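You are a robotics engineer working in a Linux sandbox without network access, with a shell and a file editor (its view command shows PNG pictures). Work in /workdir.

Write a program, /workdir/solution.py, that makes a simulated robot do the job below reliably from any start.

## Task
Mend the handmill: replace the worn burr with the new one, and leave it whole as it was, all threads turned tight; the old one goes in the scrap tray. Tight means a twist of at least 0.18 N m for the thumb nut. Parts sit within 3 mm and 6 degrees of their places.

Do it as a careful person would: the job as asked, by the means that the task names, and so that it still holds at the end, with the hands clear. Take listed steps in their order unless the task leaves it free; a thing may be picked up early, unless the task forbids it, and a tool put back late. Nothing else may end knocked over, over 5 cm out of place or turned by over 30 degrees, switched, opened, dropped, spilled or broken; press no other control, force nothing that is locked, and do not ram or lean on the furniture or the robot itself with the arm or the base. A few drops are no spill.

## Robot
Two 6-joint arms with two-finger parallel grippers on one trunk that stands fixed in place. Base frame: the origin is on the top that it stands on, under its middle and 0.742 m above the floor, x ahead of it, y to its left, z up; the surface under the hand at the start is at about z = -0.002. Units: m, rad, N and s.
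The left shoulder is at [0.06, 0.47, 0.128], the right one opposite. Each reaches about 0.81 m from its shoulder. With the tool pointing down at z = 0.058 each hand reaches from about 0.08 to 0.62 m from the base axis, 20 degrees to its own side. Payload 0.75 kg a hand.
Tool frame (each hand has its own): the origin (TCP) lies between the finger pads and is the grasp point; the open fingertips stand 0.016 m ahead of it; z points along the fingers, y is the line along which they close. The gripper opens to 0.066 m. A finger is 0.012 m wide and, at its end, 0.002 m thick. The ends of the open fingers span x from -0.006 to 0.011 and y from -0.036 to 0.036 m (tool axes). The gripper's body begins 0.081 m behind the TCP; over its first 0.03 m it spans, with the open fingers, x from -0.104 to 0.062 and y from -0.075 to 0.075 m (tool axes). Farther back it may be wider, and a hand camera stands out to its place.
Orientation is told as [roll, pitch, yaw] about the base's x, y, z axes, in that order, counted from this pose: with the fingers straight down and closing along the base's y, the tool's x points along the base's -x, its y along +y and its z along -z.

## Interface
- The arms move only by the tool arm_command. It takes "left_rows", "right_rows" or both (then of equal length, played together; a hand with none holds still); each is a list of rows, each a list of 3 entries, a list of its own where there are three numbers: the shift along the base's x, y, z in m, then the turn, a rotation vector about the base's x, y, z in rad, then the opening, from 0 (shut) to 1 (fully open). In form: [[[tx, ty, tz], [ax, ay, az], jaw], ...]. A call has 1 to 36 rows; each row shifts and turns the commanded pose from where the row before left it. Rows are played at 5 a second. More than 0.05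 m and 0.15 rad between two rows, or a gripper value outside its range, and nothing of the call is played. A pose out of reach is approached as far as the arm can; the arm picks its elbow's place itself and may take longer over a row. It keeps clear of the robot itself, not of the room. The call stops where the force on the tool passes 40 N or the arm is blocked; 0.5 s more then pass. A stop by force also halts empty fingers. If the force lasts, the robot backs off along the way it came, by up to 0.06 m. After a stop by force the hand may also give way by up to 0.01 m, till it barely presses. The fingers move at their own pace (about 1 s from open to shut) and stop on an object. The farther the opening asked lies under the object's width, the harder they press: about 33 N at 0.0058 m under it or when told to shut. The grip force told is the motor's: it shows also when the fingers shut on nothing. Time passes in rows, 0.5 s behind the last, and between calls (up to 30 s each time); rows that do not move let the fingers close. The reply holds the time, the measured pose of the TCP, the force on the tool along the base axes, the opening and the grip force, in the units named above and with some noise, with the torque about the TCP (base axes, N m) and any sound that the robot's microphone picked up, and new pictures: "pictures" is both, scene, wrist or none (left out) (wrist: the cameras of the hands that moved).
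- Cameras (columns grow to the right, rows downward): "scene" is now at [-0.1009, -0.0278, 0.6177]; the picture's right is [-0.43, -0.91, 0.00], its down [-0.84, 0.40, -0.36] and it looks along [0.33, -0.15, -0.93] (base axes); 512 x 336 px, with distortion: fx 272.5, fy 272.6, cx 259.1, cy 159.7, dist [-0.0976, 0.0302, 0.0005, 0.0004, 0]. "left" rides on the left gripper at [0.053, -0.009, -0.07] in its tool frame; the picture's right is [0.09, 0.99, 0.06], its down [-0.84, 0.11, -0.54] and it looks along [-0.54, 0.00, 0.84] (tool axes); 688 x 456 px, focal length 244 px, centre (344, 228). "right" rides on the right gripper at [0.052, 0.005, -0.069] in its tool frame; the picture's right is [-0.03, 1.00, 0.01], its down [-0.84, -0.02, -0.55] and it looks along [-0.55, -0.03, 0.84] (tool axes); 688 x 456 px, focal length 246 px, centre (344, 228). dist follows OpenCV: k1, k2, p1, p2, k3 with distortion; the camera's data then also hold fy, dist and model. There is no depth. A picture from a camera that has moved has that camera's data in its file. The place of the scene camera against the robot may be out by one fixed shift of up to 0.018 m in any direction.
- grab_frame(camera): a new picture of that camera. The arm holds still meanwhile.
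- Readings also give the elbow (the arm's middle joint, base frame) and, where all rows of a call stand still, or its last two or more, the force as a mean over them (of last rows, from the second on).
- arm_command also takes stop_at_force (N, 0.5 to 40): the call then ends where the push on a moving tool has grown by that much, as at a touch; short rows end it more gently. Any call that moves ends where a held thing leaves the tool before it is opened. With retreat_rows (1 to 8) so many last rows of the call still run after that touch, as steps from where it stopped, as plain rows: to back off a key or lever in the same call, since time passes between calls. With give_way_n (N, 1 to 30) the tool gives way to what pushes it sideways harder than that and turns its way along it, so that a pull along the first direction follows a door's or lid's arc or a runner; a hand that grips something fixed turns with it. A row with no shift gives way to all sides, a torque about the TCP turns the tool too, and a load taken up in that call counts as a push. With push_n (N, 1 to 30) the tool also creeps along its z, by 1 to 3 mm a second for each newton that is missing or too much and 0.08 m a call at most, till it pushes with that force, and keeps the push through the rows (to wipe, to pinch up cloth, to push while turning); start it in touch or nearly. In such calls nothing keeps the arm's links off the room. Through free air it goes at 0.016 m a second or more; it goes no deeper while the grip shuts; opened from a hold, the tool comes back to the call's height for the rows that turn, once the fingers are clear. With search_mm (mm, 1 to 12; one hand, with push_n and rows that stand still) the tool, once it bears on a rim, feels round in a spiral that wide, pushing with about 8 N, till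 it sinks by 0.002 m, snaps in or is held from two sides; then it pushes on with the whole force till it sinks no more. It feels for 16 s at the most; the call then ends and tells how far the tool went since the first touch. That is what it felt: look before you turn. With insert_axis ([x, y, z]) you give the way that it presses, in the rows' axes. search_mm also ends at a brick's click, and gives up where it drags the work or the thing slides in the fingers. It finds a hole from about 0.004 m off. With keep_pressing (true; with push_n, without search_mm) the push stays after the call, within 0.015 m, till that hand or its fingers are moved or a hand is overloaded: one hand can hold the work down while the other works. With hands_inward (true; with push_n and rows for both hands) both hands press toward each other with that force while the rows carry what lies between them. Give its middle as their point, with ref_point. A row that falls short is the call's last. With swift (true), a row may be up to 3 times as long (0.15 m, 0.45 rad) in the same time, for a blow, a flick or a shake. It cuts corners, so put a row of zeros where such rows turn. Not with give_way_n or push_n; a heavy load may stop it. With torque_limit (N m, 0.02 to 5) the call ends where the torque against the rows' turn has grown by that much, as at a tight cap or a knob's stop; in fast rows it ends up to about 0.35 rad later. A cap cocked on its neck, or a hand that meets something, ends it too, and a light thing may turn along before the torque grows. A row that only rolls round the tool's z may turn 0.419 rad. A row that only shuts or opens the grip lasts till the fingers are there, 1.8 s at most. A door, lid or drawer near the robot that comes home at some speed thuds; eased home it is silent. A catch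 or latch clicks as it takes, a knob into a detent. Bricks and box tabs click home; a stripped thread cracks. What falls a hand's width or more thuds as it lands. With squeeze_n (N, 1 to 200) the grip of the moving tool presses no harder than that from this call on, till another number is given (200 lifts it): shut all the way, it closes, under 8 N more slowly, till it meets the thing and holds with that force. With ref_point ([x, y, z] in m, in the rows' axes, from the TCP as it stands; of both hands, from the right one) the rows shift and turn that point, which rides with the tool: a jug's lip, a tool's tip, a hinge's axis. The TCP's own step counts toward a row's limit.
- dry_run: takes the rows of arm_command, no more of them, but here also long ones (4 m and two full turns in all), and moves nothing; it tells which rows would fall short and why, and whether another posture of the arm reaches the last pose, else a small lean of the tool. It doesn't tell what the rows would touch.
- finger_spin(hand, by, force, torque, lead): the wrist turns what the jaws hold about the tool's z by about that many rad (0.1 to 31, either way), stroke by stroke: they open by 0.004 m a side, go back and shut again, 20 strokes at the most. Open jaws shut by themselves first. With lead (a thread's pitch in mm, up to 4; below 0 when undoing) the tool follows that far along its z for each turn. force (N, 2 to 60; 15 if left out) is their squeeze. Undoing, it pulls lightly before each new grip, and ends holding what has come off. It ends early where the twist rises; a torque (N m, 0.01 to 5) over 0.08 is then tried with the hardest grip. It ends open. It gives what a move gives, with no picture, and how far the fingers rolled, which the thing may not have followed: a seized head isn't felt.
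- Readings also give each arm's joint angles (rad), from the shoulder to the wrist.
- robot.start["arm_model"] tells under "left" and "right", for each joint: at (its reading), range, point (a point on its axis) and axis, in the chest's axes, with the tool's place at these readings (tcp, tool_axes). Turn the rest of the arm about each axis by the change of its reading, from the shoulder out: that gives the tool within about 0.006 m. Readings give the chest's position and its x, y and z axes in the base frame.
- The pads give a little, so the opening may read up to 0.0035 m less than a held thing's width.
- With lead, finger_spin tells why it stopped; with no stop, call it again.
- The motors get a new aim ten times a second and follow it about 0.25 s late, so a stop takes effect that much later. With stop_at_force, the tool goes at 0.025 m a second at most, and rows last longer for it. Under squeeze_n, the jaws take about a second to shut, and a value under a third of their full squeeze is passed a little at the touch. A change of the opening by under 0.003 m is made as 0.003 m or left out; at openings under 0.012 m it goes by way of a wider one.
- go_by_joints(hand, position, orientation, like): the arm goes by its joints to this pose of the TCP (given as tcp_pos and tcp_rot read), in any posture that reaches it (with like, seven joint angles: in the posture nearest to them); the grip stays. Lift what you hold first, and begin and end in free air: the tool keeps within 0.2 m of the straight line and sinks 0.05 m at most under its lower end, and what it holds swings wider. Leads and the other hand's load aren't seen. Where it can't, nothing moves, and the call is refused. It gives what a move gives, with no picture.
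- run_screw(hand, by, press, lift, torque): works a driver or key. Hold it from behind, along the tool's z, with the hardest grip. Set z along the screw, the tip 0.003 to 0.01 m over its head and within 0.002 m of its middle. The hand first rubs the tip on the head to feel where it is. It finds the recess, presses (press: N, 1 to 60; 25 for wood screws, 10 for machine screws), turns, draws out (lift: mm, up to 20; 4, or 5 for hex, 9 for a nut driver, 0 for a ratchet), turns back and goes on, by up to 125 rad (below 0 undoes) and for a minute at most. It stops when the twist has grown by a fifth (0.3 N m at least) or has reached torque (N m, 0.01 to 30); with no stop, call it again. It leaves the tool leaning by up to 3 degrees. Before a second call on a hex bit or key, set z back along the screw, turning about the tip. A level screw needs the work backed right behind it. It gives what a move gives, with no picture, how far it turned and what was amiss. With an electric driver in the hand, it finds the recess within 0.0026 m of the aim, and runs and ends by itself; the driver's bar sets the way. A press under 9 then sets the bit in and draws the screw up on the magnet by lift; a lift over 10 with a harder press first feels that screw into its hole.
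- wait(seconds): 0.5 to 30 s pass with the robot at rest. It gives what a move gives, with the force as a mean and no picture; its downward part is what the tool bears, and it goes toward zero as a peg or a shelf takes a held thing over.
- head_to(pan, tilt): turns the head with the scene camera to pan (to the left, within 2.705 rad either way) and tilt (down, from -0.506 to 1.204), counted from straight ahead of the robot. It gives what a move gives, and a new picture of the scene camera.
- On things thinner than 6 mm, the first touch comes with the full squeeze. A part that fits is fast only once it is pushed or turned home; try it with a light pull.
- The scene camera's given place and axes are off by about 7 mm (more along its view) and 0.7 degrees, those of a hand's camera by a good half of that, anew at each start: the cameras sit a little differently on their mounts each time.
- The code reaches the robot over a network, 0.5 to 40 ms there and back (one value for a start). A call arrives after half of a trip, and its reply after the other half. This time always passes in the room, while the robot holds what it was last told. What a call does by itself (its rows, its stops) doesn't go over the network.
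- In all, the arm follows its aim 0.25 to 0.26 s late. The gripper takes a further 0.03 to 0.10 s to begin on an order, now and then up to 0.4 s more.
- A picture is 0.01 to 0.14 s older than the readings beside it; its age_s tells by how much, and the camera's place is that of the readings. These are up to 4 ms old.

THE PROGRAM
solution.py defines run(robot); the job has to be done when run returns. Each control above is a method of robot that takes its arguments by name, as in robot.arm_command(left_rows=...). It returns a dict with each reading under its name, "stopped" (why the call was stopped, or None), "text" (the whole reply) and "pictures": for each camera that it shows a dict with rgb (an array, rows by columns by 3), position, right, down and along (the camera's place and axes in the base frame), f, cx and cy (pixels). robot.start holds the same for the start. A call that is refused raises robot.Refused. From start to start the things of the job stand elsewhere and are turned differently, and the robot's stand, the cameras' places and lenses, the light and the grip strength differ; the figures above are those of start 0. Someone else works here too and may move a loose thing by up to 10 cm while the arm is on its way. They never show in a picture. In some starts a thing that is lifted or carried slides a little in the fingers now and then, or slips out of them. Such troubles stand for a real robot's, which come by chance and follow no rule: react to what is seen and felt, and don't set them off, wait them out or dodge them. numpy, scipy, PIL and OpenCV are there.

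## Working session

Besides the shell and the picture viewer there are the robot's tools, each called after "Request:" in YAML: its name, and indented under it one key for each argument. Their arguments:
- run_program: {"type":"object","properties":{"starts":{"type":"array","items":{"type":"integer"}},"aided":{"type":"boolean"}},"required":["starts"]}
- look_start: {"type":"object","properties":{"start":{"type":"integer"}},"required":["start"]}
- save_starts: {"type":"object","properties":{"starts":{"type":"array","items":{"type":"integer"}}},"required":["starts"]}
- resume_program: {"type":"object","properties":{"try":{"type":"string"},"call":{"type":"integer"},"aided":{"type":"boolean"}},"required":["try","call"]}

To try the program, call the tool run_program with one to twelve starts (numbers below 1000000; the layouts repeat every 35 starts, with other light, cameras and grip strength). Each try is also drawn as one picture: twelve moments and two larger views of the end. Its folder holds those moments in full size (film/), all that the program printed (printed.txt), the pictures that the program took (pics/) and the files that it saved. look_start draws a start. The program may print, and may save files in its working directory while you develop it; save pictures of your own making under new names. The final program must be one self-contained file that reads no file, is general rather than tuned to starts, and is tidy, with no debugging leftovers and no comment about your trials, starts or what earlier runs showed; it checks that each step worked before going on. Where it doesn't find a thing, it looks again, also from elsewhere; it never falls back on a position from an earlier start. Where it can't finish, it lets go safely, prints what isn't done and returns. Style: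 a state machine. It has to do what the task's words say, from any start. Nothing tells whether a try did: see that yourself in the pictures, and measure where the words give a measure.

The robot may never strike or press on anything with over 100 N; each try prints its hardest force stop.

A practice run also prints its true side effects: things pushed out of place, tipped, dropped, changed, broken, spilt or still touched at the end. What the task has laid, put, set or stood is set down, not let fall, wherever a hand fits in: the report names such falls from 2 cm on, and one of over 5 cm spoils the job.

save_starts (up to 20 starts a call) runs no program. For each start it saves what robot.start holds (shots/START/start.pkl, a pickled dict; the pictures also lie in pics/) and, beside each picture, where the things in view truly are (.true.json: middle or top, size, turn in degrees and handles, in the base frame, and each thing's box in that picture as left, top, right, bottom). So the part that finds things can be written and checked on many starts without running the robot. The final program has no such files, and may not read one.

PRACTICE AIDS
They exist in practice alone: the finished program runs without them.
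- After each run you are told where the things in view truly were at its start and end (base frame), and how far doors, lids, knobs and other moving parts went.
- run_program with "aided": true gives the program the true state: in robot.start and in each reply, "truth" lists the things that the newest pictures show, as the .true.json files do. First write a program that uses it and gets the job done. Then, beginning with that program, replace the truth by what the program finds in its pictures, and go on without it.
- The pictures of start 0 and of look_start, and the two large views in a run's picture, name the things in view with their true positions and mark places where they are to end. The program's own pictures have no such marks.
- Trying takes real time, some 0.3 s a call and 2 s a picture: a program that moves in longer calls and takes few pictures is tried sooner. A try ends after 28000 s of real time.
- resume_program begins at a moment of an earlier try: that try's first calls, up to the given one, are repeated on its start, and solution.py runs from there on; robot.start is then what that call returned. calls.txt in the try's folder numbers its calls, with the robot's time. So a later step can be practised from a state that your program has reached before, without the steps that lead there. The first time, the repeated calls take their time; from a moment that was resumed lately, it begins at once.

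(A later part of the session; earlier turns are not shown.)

View /workdir/pics/m0.png

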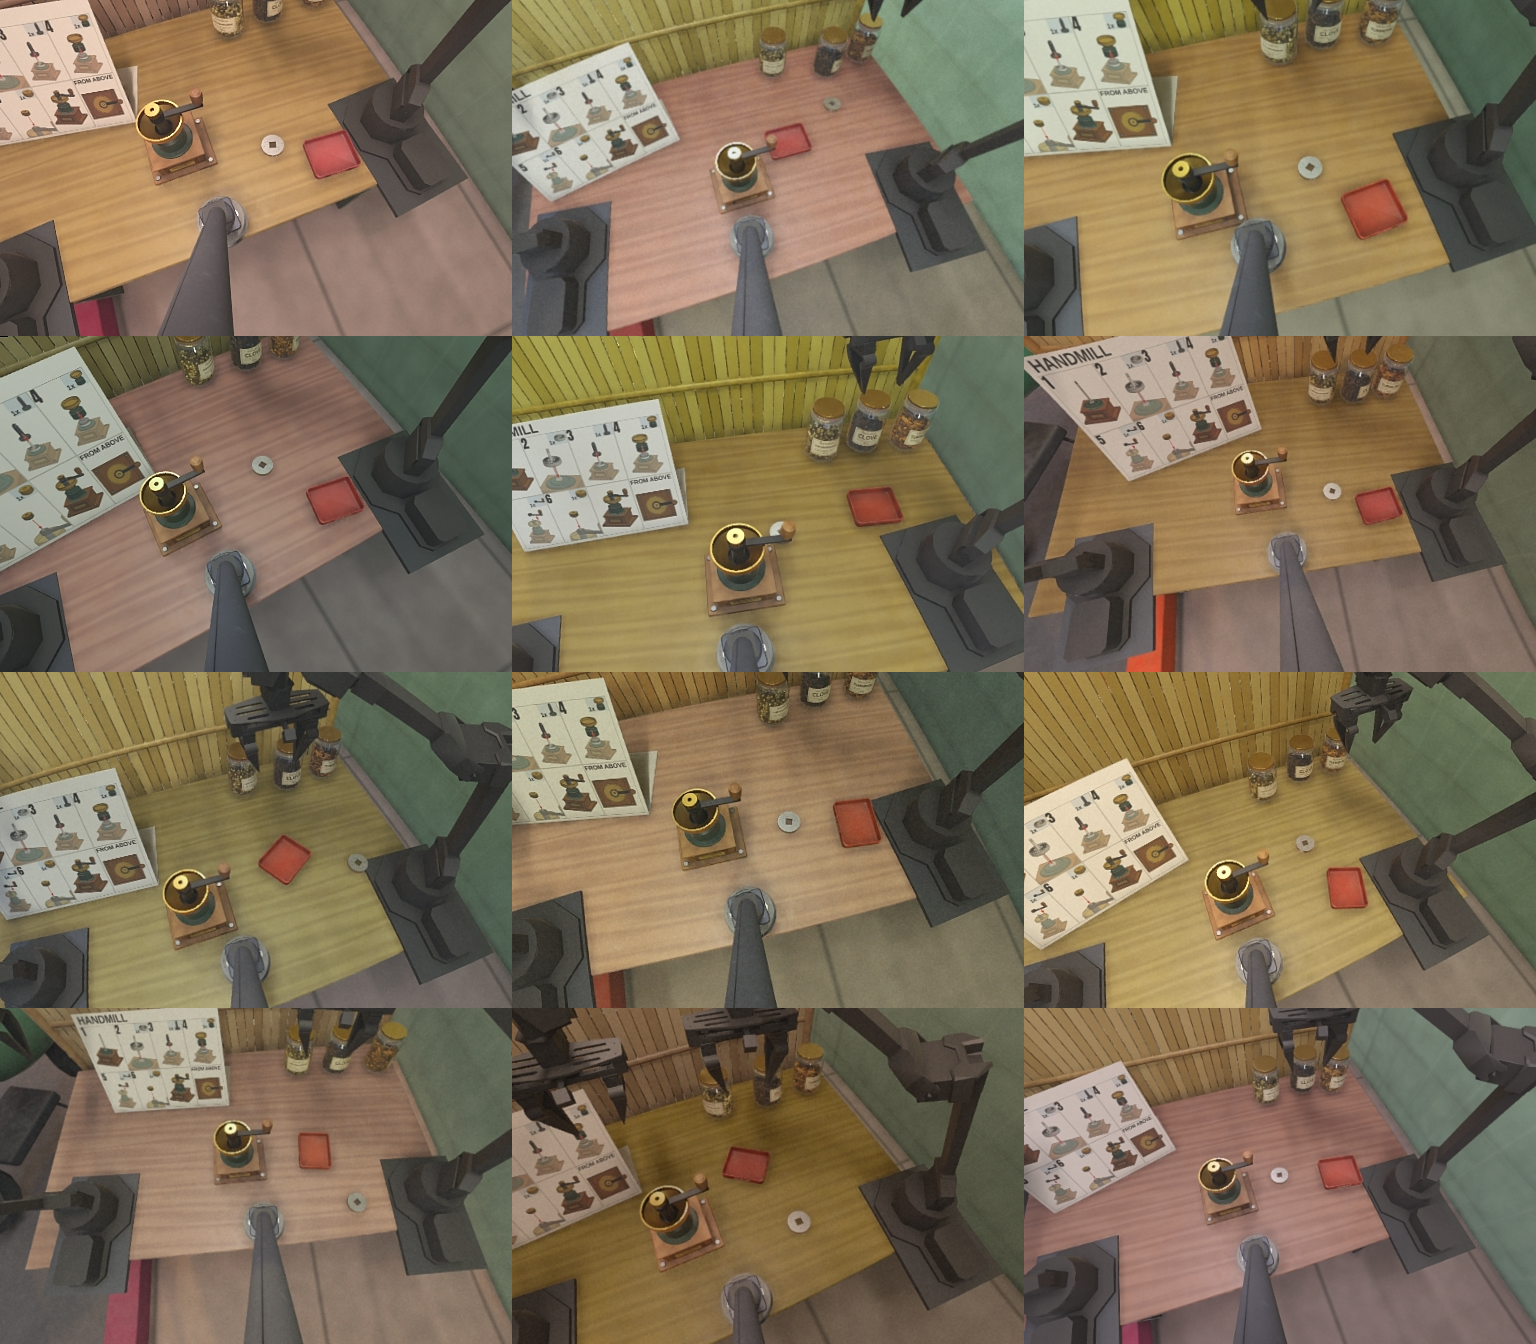

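```bash
cd /workdir; python3 -c "
import json,pickle
for s in range(35):
    t=json.load(open(f'shots/{s}/pics/000_scene.true.json'))['things']
    d=pickle.load(open(f'shots/{s}/start.pkl','rb'))
    g={x['name']:x for x in t if 'centre' in x}
    f=lambda n: (g[n]['centre'],g[n]['yaw']) if n in g else None
    print(s,'mill',f('brass hopper'),g['brass hopper']['size'][0],'burr',f('new burr'),'tray',f('scrap tray'),'leaf',f('leaflet'),d['pictures']['scene']['f'], set(g)-{'new burr','runner with its shaft','brass hopper','crank','thumb nut','leaflet','scrap tray','sealed herb jar'})
"
```

```text
0 mill ([0.205, 0.031, 0.11], -94.0) 0.091 burr ([0.119, -0.178, 0.005], -20.0) tray ([0.039, -0.295, 0.009], -98.0) leaf ([0.471, 0.281, 0.127], -105.0) 272.5 set()
1 mill ([0.149, 0.002, 0.106], -83.0) 0.088 burr ([0.355, -0.324, 0.004], -52.0) tray ([0.248, -0.15, 0.008], 95.0) leaf ([0.347, 0.38, 0.124], -72.0) 240.0 set()
2 mill ([0.122, 0.082, 0.105], -91.0) 0.088 burr ([0.135, -0.15, 0.003], -140.0) tray ([0.01, -0.249, 0.007], -86.0) leaf ([0.419, 0.331, 0.136], -102.0) 304.8 set()
3 mill ([0.172, 0.054, 0.106], -85.0) 0.088 burr ([0.22, -0.175, 0.005], 123.0) tray ([0.063, -0.291, 0.009], -95.0) leaf ([0.351, 0.312, 0.14], -81.0) 282.1 set()
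4 mill ([0.15, -0.031, 0.112], -96.0) 0.094 burr ([0.236, -0.143, 0.003], -72.0) tray ([0.243, -0.382, 0.008], 81.0) leaf ([0.426, 0.259, 0.124], -94.0) 302.7 set()
5 mill ([0.2, 0.046, 0.108], -94.0) 0.089 burr ([0.148, -0.167, 0.005], 56.0) tray ([0.076, -0.285, 0.01], -89.0) leaf ([0.469, 0.243, 0.14], -77.0) 222.9 set()
6 mill ([0.138, 0.082, 0.104], -86.0) 0.091 burr ([0.164, -0.35, -0.001], 33.0) tray ([0.226, -0.162, 0.003], 126.0) leaf ([0.337, 0.392, 0.128], -90.0) 269.1 set()
7 mill ([0.199, 0.04, 0.102], -95.0) 0.09 burr ([0.176, -0.15, -0.002], 157.0) tray ([0.122, -0.304, 0.003], 169.0) leaf ([0.462, 0.359, 0.13], -105.0) 282.5 set()
8 mill ([0.159, 0.011, 0.109], -86.0) 0.094 burr ([0.268, -0.23, 0.0], 1.0) tray ([0.098, -0.28, 0.005], -19.0) leaf ([0.362, 0.355, 0.133], -72.0) 245.3 set()
9 mill ([0.187, 0.062, 0.106], -87.0) 0.089 burr ([0.041, -0.261, 0.003], 120.0) tray ([0.205, -0.163, 0.007], 175.0) leaf ([0.482, 0.288, 0.121], -91.0) 224.2 set()
10 mill ([0.195, 0.096, 0.106], -85.0) 0.093 burr ([0.129, -0.173, -0.002], 94.0) tray ([0.328, -0.102, 0.002], -121.0) leaf ([0.401, 0.392, 0.116], -81.0) 268.3 set()
11 mill ([0.192, 0.041, 0.104], -89.0) 0.089 burr ([0.216, -0.125, 0.001], -11.0) tray ([0.173, -0.305, 0.005], -97.0) leaf ([0.435, 0.389, 0.119], -72.0) 232.9 set()
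12 mill ([0.192, 0.057, 0.105], -87.0) 0.091 burr ([0.159, -0.285, 0.0], 138.0) tray ([0.284, -0.159, 0.004], 101.0) leaf ([0.408, 0.344, 0.12], -95.0) 239.1 set()
13 mill ([0.145, 0.061, 0.106], -86.0) 0.088 burr ([0.277, -0.061, 0.004], -146.0) tray ([0.061, -0.238, 0.008], 90.0) leaf ([0.383, 0.359, 0.13], -76.0) 231.0 set()
14 mill ([0.196, 0.029, 0.105], -90.0) 0.09 burr ([0.084, -0.1, 0.001], 2.0) tray ([0.297, -0.369, 0.005], 142.0) leaf ([0.449, 0.345, 0.131], -76.0) 217.8 set()
15 mill ([0.163, 0.074, 0.113], -84.0) 0.095 burr ([0.32, -0.256, 0.004], -125.0) tray ([0.168, -0.076, 0.008], -99.0) leaf ([0.397, 0.386, 0.138], -95.0) 259.0 set()
16 mill ([0.186, 0.083, 0.103], -86.0) 0.088 burr ([0.211, -0.085, 0.001], 64.0) tray ([0.086, -0.266, 0.005], -89.0) leaf ([0.428, 0.303, 0.118], -65.0) 267.0 set()
17 mill ([0.152, 0.074, 0.108], -92.0) 0.089 burr ([0.168, -0.195, 0.005], 35.0) tray ([0.041, -0.258, 0.009], -92.0) leaf ([0.458, 0.268, 0.134], -91.0) 270.6 set()
18 mill ([0.168, 0.054, 0.107], -92.0) 0.092 burr ([0.269, 0.004, 0.0], -101.0) tray ([0.124, -0.269, 0.004], 164.0) leaf ([0.457, 0.309, 0.131], -95.0) 267.8 set()
19 mill ([0.126, 0.081, 0.107], -93.0) 0.088 burr ([0.291, -0.189, 0.005], -63.0) tray ([0.014, -0.246, 0.01], -116.0) leaf ([0.343, 0.393, 0.128], -80.0) 256.1 set()
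20 mill ([0.136, 0.077, 0.114], -84.0) 0.094 burr ([0.002, -0.337, 0.006], 106.0) tray ([0.243, -0.244, 0.01], -74.0) leaf ([0.365, 0.438, 0.131], -84.0) 227.6 set()
21 mill ([0.165, 0.049, 0.104], -86.0) 0.089 burr ([0.186, -0.313, 0.0], -7.0) tray ([0.236, -0.172, 0.005], 83.0) leaf ([0.404, 0.292, 0.131], -70.0) 254.4 set()
22 mill ([0.196, 0.054, 0.112], -85.0) 0.094 burr ([0.282, -0.25, 0.002], 72.0) tray ([0.333, -0.092, 0.006], 80.0) leaf ([0.462, 0.378, 0.131], -85.0) 249.2 set()
23 mill ([0.154, 0.065, 0.108], -96.0) 0.09 burr ([0.161, -0.077, 0.003], 115.0) tray ([0.105, -0.28, 0.007], 98.0) leaf ([0.464, 0.226, 0.123], -88.0) 263.0 set()
24 mill ([0.154, 0.042, 0.116], -90.0) 0.098 burr ([0.215, -0.184, 0.002], -81.0) tray ([0.046, -0.295, 0.006], -95.0) leaf ([0.351, 0.347, 0.121], -69.0) 267.6 set()
25 mill ([0.154, 0.054, 0.103], -95.0) 0.089 burr ([0.118, -0.17, 0.0], 84.0) tray ([0.21, -0.353, 0.004], 76.0) leaf ([0.374, 0.325, 0.121], -110.0) 221.6 set()
26 mill ([0.157, 0.058, 0.109], -92.0) 0.089 burr ([0.153, -0.072, 0.006], 84.0) tray ([0.215, -0.344, 0.01], -119.0) leaf ([0.407, 0.367, 0.136], -77.0) 242.3 set()
27 mill ([0.188, 0.061, 0.109], -84.0) 0.092 burr ([0.224, -0.129, 0.002], 10.0) tray ([0.121, -0.283, 0.007], -74.0) leaf ([0.475, 0.335, 0.132], -85.0) 245.8 set()
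28 mill ([0.127, 0.067, 0.119], -94.0) 0.098 burr ([-0.003, -0.319, 0.006], 125.0) tray ([0.186, -0.096, 0.01], 177.0) leaf ([0.358, 0.31, 0.141], -99.0) 302.8 set()
29 mill ([0.173, 0.051, 0.107], -85.0) 0.092 burr ([0.364, -0.06, 0.0], -128.0) tray ([0.245, -0.353, 0.005], -58.0) leaf ([0.405, 0.323, 0.129], -83.0) 231.8 set()
30 mill ([0.197, 0.021, 0.104], -95.0) 0.088 burr ([0.352, -0.332, 0.002], -47.0) tray ([0.024, -0.301, 0.007], -83.0) leaf ([0.513, 0.22, 0.121], -97.0) 225.2 set()
31 mill ([0.175, 0.076, 0.099], -95.0) 0.088 burr ([0.211, -0.099, -0.003], -126.0) tray ([0.206, -0.319, 0.002], 135.0) leaf ([0.433, 0.334, 0.122], -85.0) 234.9 set()
32 mill ([0.145, 0.074, 0.116], -92.0) 0.096 burr ([0.225, -0.12, 0.005], 163.0) tray None leaf ([0.407, 0.374, 0.142], -91.0) 251.8 set()
33 mill ([0.151, 0.06, 0.113], -91.0) 0.093 burr ([0.222, -0.186, 0.006], 136.0) tray ([0.085, -0.206, 0.01], -82.0) leaf ([0.469, 0.29, 0.132], -89.0) 218.8 set()
34 mill ([0.172, 0.05, 0.117], -91.0) 0.097 burr ([0.263, -0.246, 0.005], 168.0) tray ([0.139, -0.307, 0.008], -108.0) leaf ([0.389, 0.265, 0.122], -73.0) 262.9 set()
```

```bash
cd /workdir; cat > solution.py <<'EOF'
import numpy as np, cv2, pickle
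from scipy.spatial.transform import Rotation as Rot
R0=np.diag([-1.,1,-1])
def rotm(rpy): return Rot.from_euler('xyz',rpy).as_matrix()@R0
def rpy(R): return Rot.from_matrix(R@R0.T).as_euler('xyz')
def run(robot):
    st=robot.start
    print(st.get('truth'))
    last=[st]
    def move(hand,p,R,jaw=1.0,pic='wrist'):
        r=last[0]
        p0=np.array(r[hand+'_tcp_pos']); Ra=rotm(r[hand+'_tcp_rot'])
        d=np.array(p)-p0; w=Rot.from_matrix(R@Ra.T).as_rotvec()
        n=int(max(np.linalg.norm(d)/0.03,np.linalg.norm(w)/0.12))+1
        rows=[[list(d/n),list(w/n),jaw]]*n
        r=robot.arm_command(**{hand+'_rows':rows},pictures=pic)
        print(p,rpy(R),'\n',r['text'])
        last[0]=r
        return r
    # leaflet
    move('left',[0.24,0.31,0.27],rotm([0,-0.45,-0.26]))
    move('left',[0.30,0.36,0.20],rotm([0,-1.0,-0.26]))
    move('left',[0.28,0.24,0.22],rotm([0,-1.2,-0.26]))
    move('left',[0.3,0.47,0.35],rotm([0,0,0]))
    r=robot.head_to(pan=0.5,tilt=0.65)
    last[0]=r
    move('right',[0.25,-0.08,0.27],rotm([0,-0.6,1.9]))
    move('right',[0.205,0.031,0.25],rotm([0,0,1.5]))
    move('right',[0.205,0.031,0.25],rotm([0,0,0]))
    r=robot.head_to(pan=0.1,tilt=0.95)
EOF
```

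```text
(no output)
```

Request:
run_program:
  starts: [0]
  aided: true

```text
start 0: the program ran to its end; ended at 18 s after 9 calls; force stops 0; side effects: none; picture: runs/003_start0/film.png
truly, at the start (base frame, m): new burr middle [0.119, -0.178, 0.005], turned -20.0 degrees; runner with its shaft middle [0.205, 0.031, 0.129], turned -94.0 degrees; brass hopper middle [0.205, 0.031, 0.11], turned -94.0 degrees; crank middle [0.203, -0.01, 0.18], turned -94.0 degrees; thumb nut middle [0.205, 0.031, 0.181], turned -42.0 degrees; scrap tray top [0.039, -0.295, 0.002], turned -98.0 degrees; leaflet middle [0.471, 0.281, 0.127], turned -105.0 degrees; sealed herb jar middle [0.525, -0.231, 0.072], turned -132.0 degrees; sealed herb jar middle [0.537, -0.362, 0.072], turned -65.0 degrees; scrap tray middle [0.039, -0.295, 0.009], turned -98.0 degrees
truly, at the end (base frame, m): new burr middle [0.119, -0.178, 0.005], turned -20.0 degrees; runner with its shaft middle [0.205, 0.031, 0.129], turned -94.0 degrees; brass hopper middle [0.205, 0.031, 0.11], turned -94.0 degrees; crank middle [0.203, -0.01, 0.18], turned -94.0 degrees; thumb nut middle [0.205, 0.031, 0.181], turned -42.0 degrees; scrap tray top [0.039, -0.295, 0.002], turned -98.0 degrees; leaflet middle [0.471, 0.281, 0.127], turned -105.0 degrees; scrap tray middle [0.039, -0.295, 0.009], turned -98.0 degrees; sealed herb jar middle [0.525, -0.231, 0.072], turned -132.0 degrees
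, 0.0, 1.466, 0.005, 1.986, 0.035]
left_elbow: [0.0248, 0.4712, 0.4319]
right_tcp_pos: [0.2465, -0.084, 0.2668]
right_tcp_rot: [0.033, -0.586, 1.887]
right_ft_force: [-3.2, -2.7, -1.8]
right_moment: [-0.1, 0.06, 0.01]
right_finger_gap: 0.066
right_grasp_force: 0.0
right_joint angles: [0.895, 0.012, 0.0, 1.539, 0.52, 1.311, -1.068]
right_elbow: [0.0999, -0.4211, 0.427]
right joints allow a turn about the tool's z of: [4.014, -1.92]
chest position: [-0.0001, 0.0, 0.128]
chest axes: [[1.0, 0.0, 0.0], [0.0, 1.0, 0.0], [0.0, 0.0, 1.0]]
head pan, tilt: [0.499, 0.649]
[0.205, 0.031, 0.25] [0.  0.  1.5] 
 clock: 15.1
left_tcp_pos: [0.2989, 0.4647, 0.3536]
left_tcp_rot: [-0.005, -0.002, 0.016]
left_ft_force: [-2.1, -0.5, -3.1]
left_moment: [-0.04, -0.05, 0.06]
left_finger_gap: 0.066
left_grasp_force: 0.1
left_joint angles: [0.017, -0.312, 0.0, 1.466, 0.005, 1.986, 0.035]
left_elbow: [0.0248, 0.4712, 0.4319]
right_tcp_pos: [0.2103, 0.0262, 0.249]
right_tcp_rot: [0.007, -0.035, 1.541]
right_ft_force: [-1.9, -6.3, -2.3]
right_moment: [0.02, 0.06, 0.05]
right_finger_gap: 0.066
right_grasp_force: 0.0
right_joint angles: [1.271, 0.742, 0.0, 0.346, 0.017, 2.023, -0.264]
right_elbow: [0.1328, -0.2349, 0.3089]
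right hand out of reach, approached as far as the arm can: row 6 (row 6: the arm is stretched; short by 0.008 m and 0.052 rad)
right joints allow a turn about the tool's z of: [3.316, -2.793]
chest position: [-0.0001, 0.0, 0.128]
chest axes: [[1.0, 0.0, 0.0], [0.0, 1.0, 0.0], [0.0, 0.0, 1.0]]
head pan, tilt: [0.499, 0.649]
[0.205, 0.031, 0.25] [0. 0. 0.] 
 clock: 16.5
left_tcp_pos: [0.2989, 0.4647, 0.3536]
left_tcp_rot: [-0.005, -0.002, 0.016]
left_ft_force: [-2.9, -0.2, -3.8]
left_moment: [0.0, -0.05, 0.03]
left_finger_gap: 0.066
left_grasp_force: 0.1
left_joint angles: [0.017, -0.312, 0.0, 1.466, 0.005, 1.986, 0.035]
left_elbow: [0.0248, 0.4712, 0.4319]
right_tcp_pos: [0.2107, 0.0264, 0.2459]
right_tcp_rot: [-0.006, -0.021, 1.12]
right_ft_force: [-1.5, -4.0, -2.4]
right_moment: [0.05, -0.02, 0.05]
right_finger_gap: 0.066
right_grasp_force: 0.1
right_joint angles: [1.279, 0.764, 0.0, 0.312, -0.009, 2.046, 0.154]
right_elbow: [0.132, -0.23, 0.3028]
right hand out of reach, approached as far as the arm can: row 4 (row 4: the arm is stretched; short by 0.003 m and 0.052 rad)
right joints allow a turn about the tool's z of: [2.793, -3.142]
chest position: [-0.0001, 0.0, 0.128]
chest axes: [[1.0, 0.0, 0.0], [0.0, 1.0, 0.0], [0.0, 0.0, 1.0]]
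head pan, tilt: [0.499, 0.649]
```

```bash
cd /workdir; ls runs/003_start0 runs/003_start0/*/; cat runs/003_start0/calls.txt | cut -c1-200; head -c 3000 runs/003_start0/printed.txt
```

```text
runs/003_start0:
calls.txt
film
film.png
pics
printed.txt
solution.py

runs/003_start0/film/:
00_0s.png
01_0s.png
02_8s.png
03_8s.png
04_9s.png
05_9s.png
06_15s.png
07_15s.png
08_18s.png
09_18s.png
10_18s.png
11_18s.png

runs/003_start0/pics/:
000_left.json
000_left.png
000_right.json
000_right.png
000_scene.json
000_scene.png
001_left.json
001_left.png
002_left.json
002_left.png
003_left.json
003_left.png
004_left.json
004_left.png
006_scene.json
006_scene.png
007_right.json
007_right.png
008_right.json
008_right.png
010_right.json
010_right.png
011_scene.json
011_scene.png
1 1.9 s arm_command
2 3.5 s arm_command
3 5.0 s arm_command
4 7.8 s arm_command
5 9.5 s head_to
6 13.4 s arm_command
7 15.1 s arm_command
8 16.5 s arm_command
9 17.8 s head_to
[{'name': 'new burr', 'centre': [0.119, -0.178, 0.005], 'size': [0.054, 0.054, 0.013], 'yaw': -20.0, 'tilt': 0, 'foot_top_z': [-0.002, 0.011]}, {'name': 'runner with its shaft', 'centre': [0.205, 0.031, 0.129], 'size': [0.054, 0.054, 0.084], 'yaw': -94.0, 'tilt': 0, 'foot_top_z': [0.087, 0.171]}, {'name': 'brass hopper', 'centre': [0.205, 0.031, 0.11], 'size': [0.091, 0.091, 0.084], 'yaw': -94.0, 'tilt': 0, 'foot_top_z': [0.068, 0.152]}, {'name': 'crank', 'centre': [0.203, -0.01, 0.18], 'size': [0.109, 0.029, 0.044], 'yaw': -94.0, 'tilt': 4, 'foot_top_z': [0.154, 0.206]}, {'name': 'thumb nut', 'centre': [0.205, 0.031, 0.181], 'size': [0.029, 0.029, 0.015], 'yaw': -42.0, 'tilt': 0, 'foot_top_z': [0.173, 0.189]}, {'name': 'scrap tray', 'top': [0.039, -0.295, 0.002], 'size': [0.108, 0.092], 'yaw': -98.0}, {'name': 'leaflet', 'centre': [0.471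, 0.281, 0.127], 'size': [0.408, 0.187, 0.258], 'yaw': -105.0, 'tilt': 0, 'foot_top_z': [-0.002, 0.256]}, {'name': 'sealed herb jar', 'centre': [0.525, -0.231, 0.072], 'size': [0.092, 0.092, 0.146], 'yaw': -132.0, 'tilt': 0, 'foot_top_z': [-0.002, 0.145]}, {'name': 'sealed herb jar', 'centre': [0.537, -0.362, 0.072], 'size': [0.092, 0.092, 0.146], 'yaw': -65.0, 'tilt': 0, 'foot_top_z': [-0.002, 0.145]}, {'name': 'scrap tray', 'centre': [0.039, -0.295, 0.009], 'size': [0.114, 0.098, 0.021], 'yaw': -98.0, 'tilt': 0, 'foot_top_z': [-0.002, 0.019]}]
[0.24, 0.31, 0.27] [-2.77555756e-17 -4.50000000e-01 -2.60000000e-01] 
 clock: 1.9
left_tcp_pos: [0.2379, 0.3104, 0.271]
left_tcp_rot: [0.007, -0.447, -0.262]
left_ft_force: [1.2, -1.6, 2.3]
left_moment: [0.05, 0.07, -0.05]
left_finger_gap: 0.066
left_grasp_force: 0.0
left_joint angles: [0.974, -0.63, 0.0, 2.049, -0.295, 1.389, 0.716]
left_elbow: [-0.012, 0.5759, 0.4061]
right_tcp_pos: [0.2709, -0.23, 0.3569]
right_tcp_rot: [-0.012, 0.01, 0.002]
right_ft_force: [0.3, -0.5, 0.8]
right_moment: [-0.01, 0.08, 0.01]
right_finger_gap: 0.066
right_grasp_force: 0.0
right_joint angles: [0.85, -0.028, 0.0, 1.162, 0.0, 2.025, 0.848]
right_elbow: [0.0941, -0.4319, 0.43]
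left joints allow a turn about the tool's z of: [3.665, -2.269]
chest position: [-0.0001, 0.0, 0.128]
chest axes: [[1.0, 0.0, 0.0], [0.0, 1.0, 0.0], [0.0, 0.0, 1.0]]
head pan, tilt: [-0.44, 1.201]
[0.3, 0.36, 0.2] [ 2.77555756e-17 -1.00000000e+00 -2.60000000e-01] 
 clock: 3.5
left_tcp_pos: [0.2996, 0.3596, 0.1997]
left_tcp_rot: [0.0, -1.002, -0.265]
left_ft_force: [2.1, -0.3, 2.4]
left_moment: [-0.03, 0.01, -0.01]
left_finger_gap: 0.066
left_grasp_force: 0.0
left_joint angles: [0.707, -0.874, 0.0, 2.642, -0.756, 0.552, 0.925]
left_elbow: [-0.0858, 0.595, 0.3661]
right_tcp_pos: [0.2709, -0.23, 0.3569]
right_tcp_rot: [-0.012, 0.01, 0.002]
right_ft_force: [0.2, 0.1, 0.5]
right_moment: [-0.03, 0.05, 0.04]
right_finger_gap: 0.066
right_grasp_force: 0.0
right_joint angles: [0.85, -0.028, 0.0, 1.162, 0.0, 2.025, 0.848]
right_elbow: [0.0941, -0.4319, 0.43]
left joints allow a turn about the tool's z of: [4.014, -2.094]
chest p
```

View /workdir/runs/003_start0/film.png

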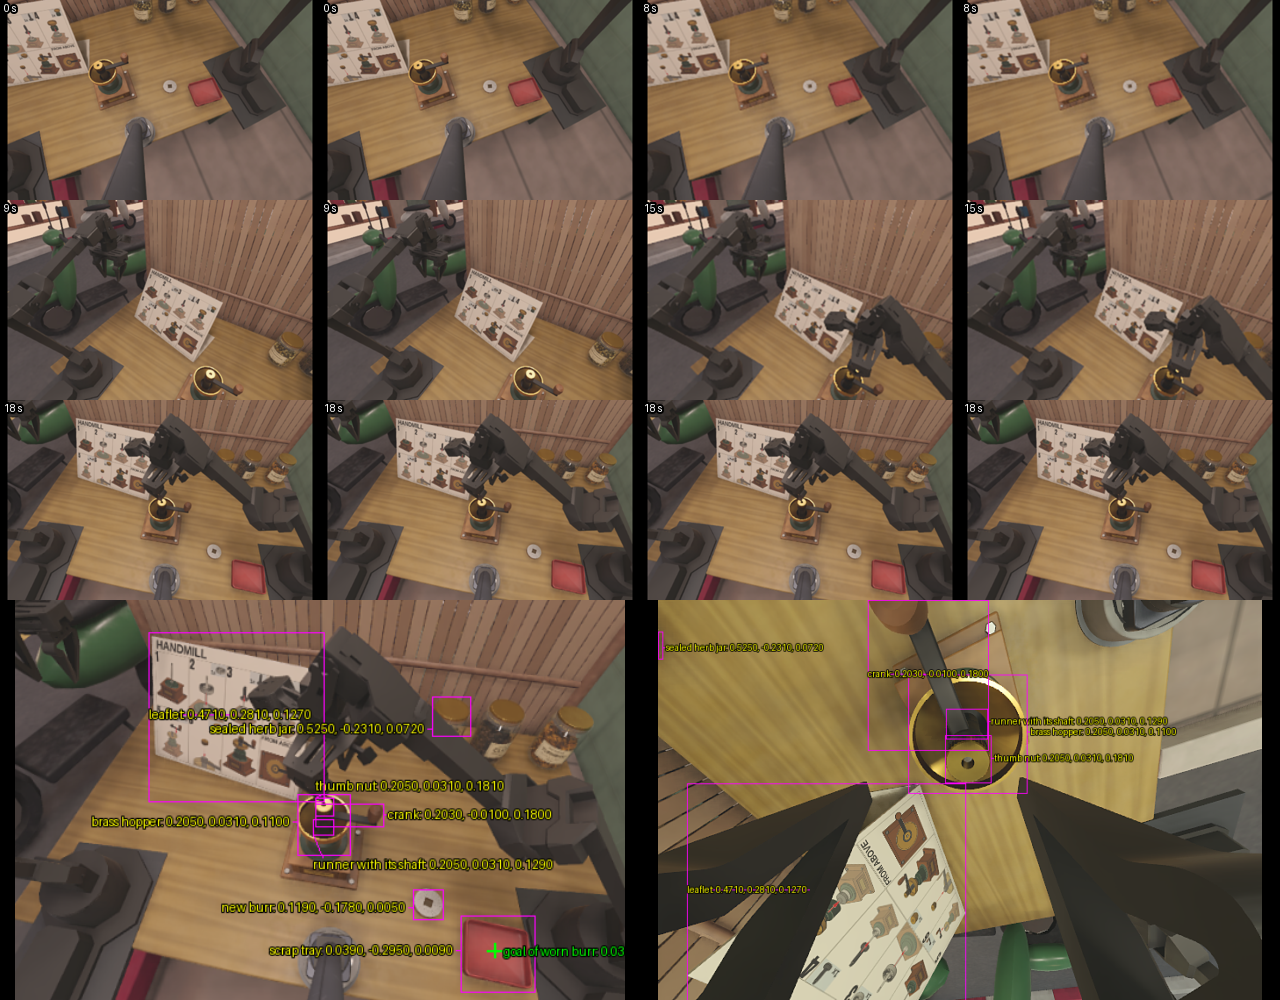

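```bash
cd /workdir; python3 -c "
import cv2,numpy as np
p='runs/003_start0/pics/'
ims=[cv2.rotate(cv2.imread(p+n),cv2.ROTATE_180) for n in ['001_left.png','002_left.png','003_left.png','007_right.png']]
m=np.vstack([np.hstack(ims[:2]),np.hstack(ims[2:])])
cv2.imwrite('pics/a.png',cv2.resize(m,None,fx=1.3,fy=1.3,interpolation=cv2.INTER_CUBIC))
"
```

```text
(no output)
```

View /workdir/pics/a.png

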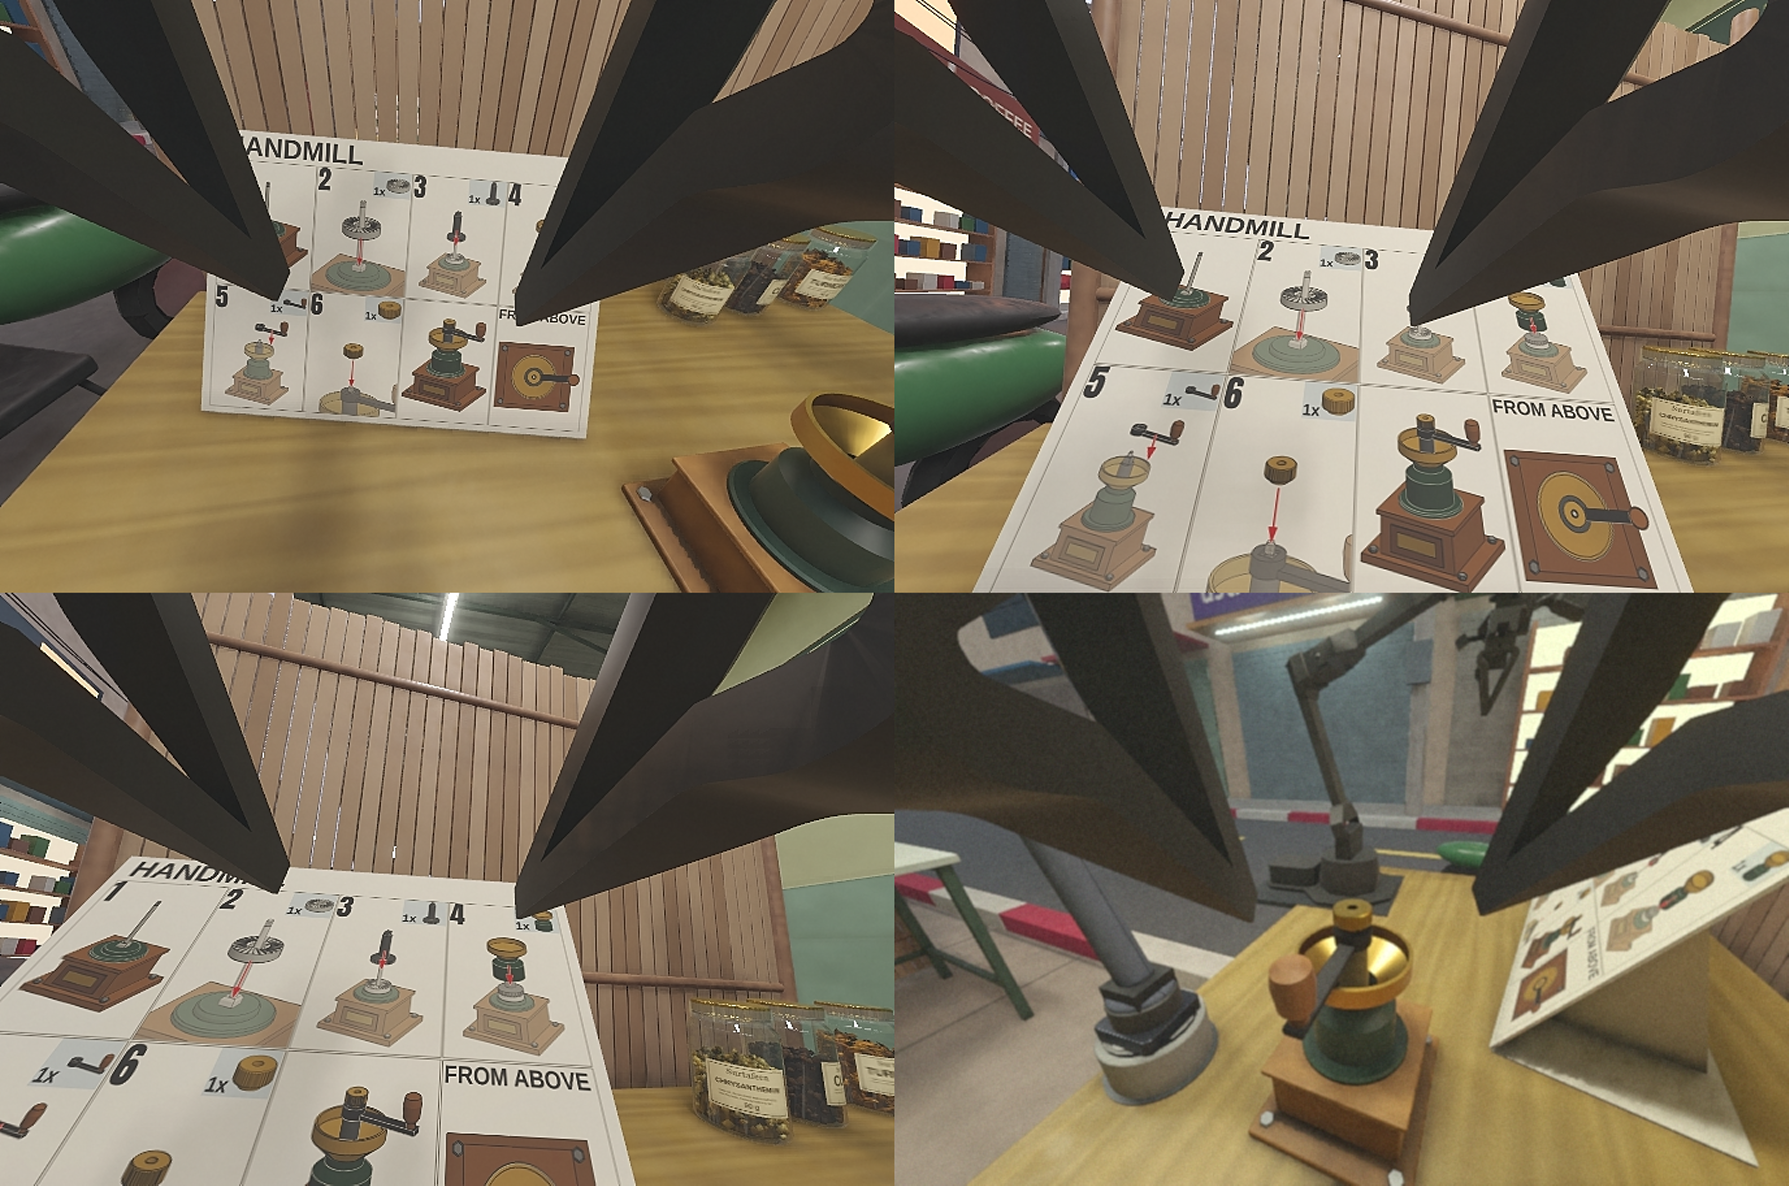

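```bash
cd /workdir; cat > crop.py <<'EOF'
import cv2,numpy as np,sys
def crop(path,x0,y0,x1,y1,k,rot=False):
    im=cv2.imread(path)
    if rot: im=cv2.rotate(im,cv2.ROTATE_180)
    return cv2.resize(im[y0:y1,x0:x1],None,fx=k,fy=k,interpolation=cv2.INTER_CUBIC)
def tile(ims,n,out='pics/a.png'):
    h=max(i.shape[0] for i in ims); w=max(i.shape[1] for i in ims)
    ims=[cv2.copyMakeBorder(i,0,h-i.shape[0],0,w-i.shape[1],cv2.BORDER_CONSTANT) for i in ims]
    while len(ims)%n: ims.append(ims[0]*0)
    cv2.imwrite(out,np.vstack([np.hstack(ims[i:i+n]) for i in range(0,len(ims),n)]))
EOF
python3 -c "
from crop import *
p='runs/003_start0/pics/'
tile([crop(p+'003_left.png',130,215,330,375,3.6,True),crop(p+'002_left.png',120,270,320,430,3.6,True),crop(p+'007_right.png',250,220,450,380,3.6,True),crop(p+'008_right.png',250,60,450,220,3.6)],2)
"
```

```text
(no output)
```

View /workdir/pics/a.png

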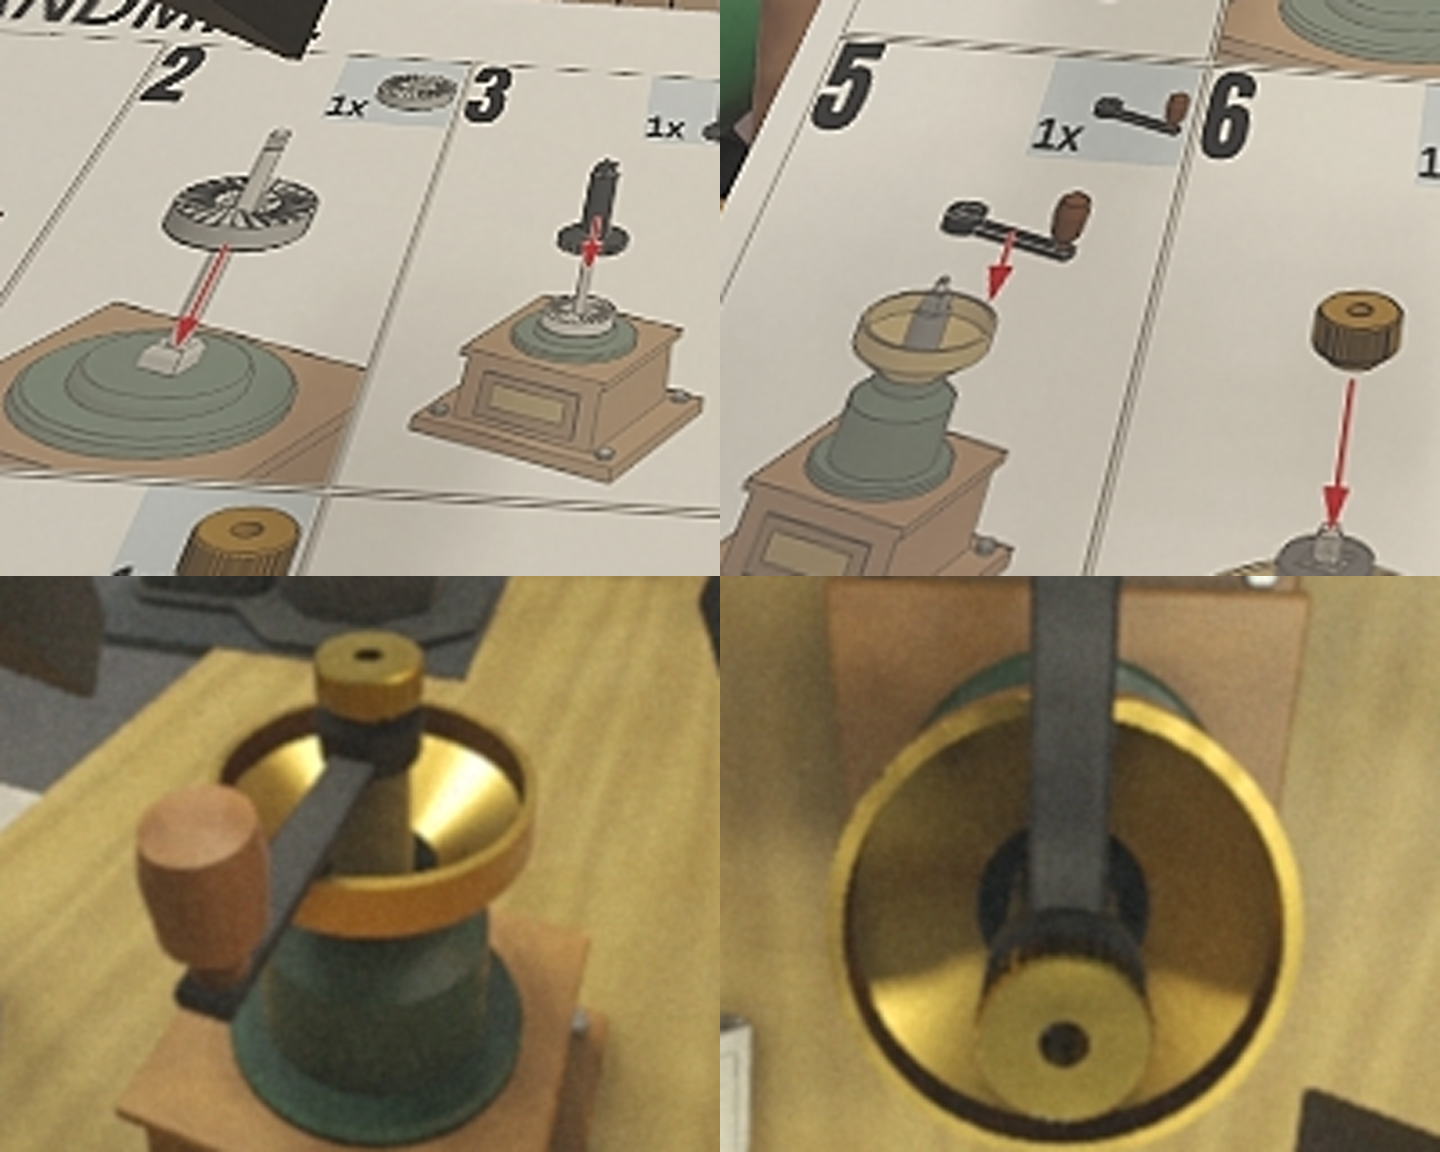

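```bash
cd /workdir; df -h . | tail -1; grep "new burr" truth_all.txt | awk '{print $10}' | sort | uniq -c; mkdir -p dev; cat > dev/base.py <<'EOF'
import numpy as np, cv2, pickle, time, os
from scipy.spatial.transform import Rotation as Rot
R0=np.diag([-1.,1,-1])
def rotm(rpy): return Rot.from_euler('xyz',rpy).as_matrix()@R0
def rpy(R): return Rot.from_matrix(R@R0.T).as_euler('xyz')
np.set_printoptions(precision=4,suppress=True,linewidth=160)
class Log:
    def __init__(s,robot):
        s._r=robot; s.start=robot.start; s.Refused=robot.Refused; s.n=0; s.last=robot.start
        s.f=open('log.pkl','wb'); s._put('start',{},robot.start)
    def _put(s,name,kw,r):
        q=dict(r); q['pictures']={c:{k:(cv2.imencode('.png',v)[1] if k=='rgb' else v) for k,v in p.items()} for c,p in (r.get('pictures') or {}).items()}
        pickle.dump((name,kw,q),s.f); s.f.flush()
    def __getattr__(s,name):
        def call(**kw):
            r=getattr(s._r,name)(**kw); s.n+=1; s._put(name,kw,r)
            if 'left_tcp_pos' in r: s.last=r
            return r
        return call
def pose(r,hand): return np.array(r[hand+'_tcp_pos']),rotm(r[hand+'_tcp_rot'])
def extra(r):
    return [l for l in r['text'].split('\n') if not l.startswith(('left_','right_','chest','head pan','clock','left joints','right joints'))]
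class Arm:
    def __init__(s,robot,hand):
        s.r=robot; s.h=hand; s.p,s.R=pose(robot.last,hand); s.jaw=1.0 if robot.last[hand+'_grasp_force']<3 else 0.0
    def sync(s): s.p,s.R=pose(s.r.last,s.h)
    def show(s,r,tag=''):
        p,R=pose(r,s.h)
        print(s.r.n,tag,s.h[0],'p',p,'err',np.round((p-s.p)*1000,1),np.round(np.degrees(Rot.from_matrix(R@s.R.T).as_rotvec()),1),'F',r[s.h+'_ft_force'],r[s.h+'_moment'],'gap',r[s.h+'_finger_gap'],r[s.h+'_grasp_force'],r['stopped'] or '',extra(r) or '')
    def move(s,p=None,R=None,jaw=None,pic=None,step=0.03,hold=0,tag='',**kw):
        p=s.p if p is None else np.array(p,float); R=s.R if R is None else R
        if jaw is not None: s.jaw=jaw
        d=p-s.p; w=Rot.from_matrix(R@s.R.T).as_rotvec()
        n=min(36-hold,int(max(np.linalg.norm(d)/step,np.linalg.norm(w)/0.12))+1)
        rows=[[list(d/n),list(w/n),s.jaw]]*n+[[[0,0,0],[0,0,0],s.jaw]]*hold
        if pic: kw['pictures']=pic
        r=s.r.arm_command(**{s.h+'_rows':rows},**kw)
        s.p,s.R=p,R
        s.show(r,tag)
        return r
def truth(r,name):
    for t in r.get('truth') or []:
        if t['name'].startswith(name) and 'centre' in t: return t
def ptruth(r,*names):
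    for n in names:
        t=truth(r,n)
        if t: print('    T',n,t['centre'],t['yaw'],t['tilt'],t['foot_top_z'])
EOF
cat > dev/e2.py <<'EOF'
def run(robot):
    robot=Log(robot)
    print(os.getcwd(), os.path.exists('/workdir/crop.py'))
    L=Arm(robot,'left'); R=Arm(robot,'right')
    m=np.array(truth(robot.start,'brass')['centre']); m[2]=0
    def view(A,yaw,tilt,dist,z):
        Rm=rotm([0,-tilt,yaw])
        look=Rm@np.array([-0.4,0,0.92])
        cam=m+[0,0,z]-look*dist
        p=cam-Rm@np.array([0.052,0,-0.07])
        return A.move(p,Rm,pic='wrist',tag=f'view {yaw} {tilt}')
    L.move([0.2,0.3,0.35],rotm([0,0,-1.2]))
    for yaw,tilt,dist,z in [(-1.25,0,0.25,0.1),(-1.25,0.3,0.22,0.1),(-1.25,0.6,0.2,0.1),(-1.25,0.9,0.2,0.1),(-1.25,1.1,0.2,0.1),(-1.25,0.6,0.22,0.1),(-0.8,0.6,0.2,0.1),(-1.8,0.5,0.2,0.1),(-2.3,0.2,0.23,0.1),(-0.5,0.1,0.23,0.1),(-1.25,0,0.21,0.1),(-1.25,0,0.25,0.1)]:
        view(L,yaw,tilt,dist,z)
    for ax in range(3):
        for d in [1,1,1,1,1,-1,-1,-1,-1,-1]:
            L.move(L.p+np.eye(3)[ax]*d*0.002,pic='wrist',tag=f'small {ax} {d}')
    L.move([0.2,0.35,0.35],rotm([0,0,-1.2]))
    for yaw,tilt,dist,z in [(1.3,0.3,0.27,0.1),(1.9,0.6,0.22,0.1),(2.2,0.9,0.22,0.1),(2.2,0.3,0.25,0.1),(0.8,0.3,0.26,0.1),(0.8,0.7,0.22,0.1),(1.3,0.3,0.27,0.1)]:
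        view(R,yaw,tilt,dist,z)
    m=np.array(truth(robot.start,'new')['centre'])
    R.move([m[0],m[1],0.25])
    view(R,1.3,0.0,0.2,0)
    view(R,1.3,0.0,0.13,0)
    view(R,1.3,0.6,0.15,0)
EOF
cat dev/base.py dev/e2.py > solution.py
```

```text
/dev/vda        252G  1.5G   80G   2% /
     35 0
```

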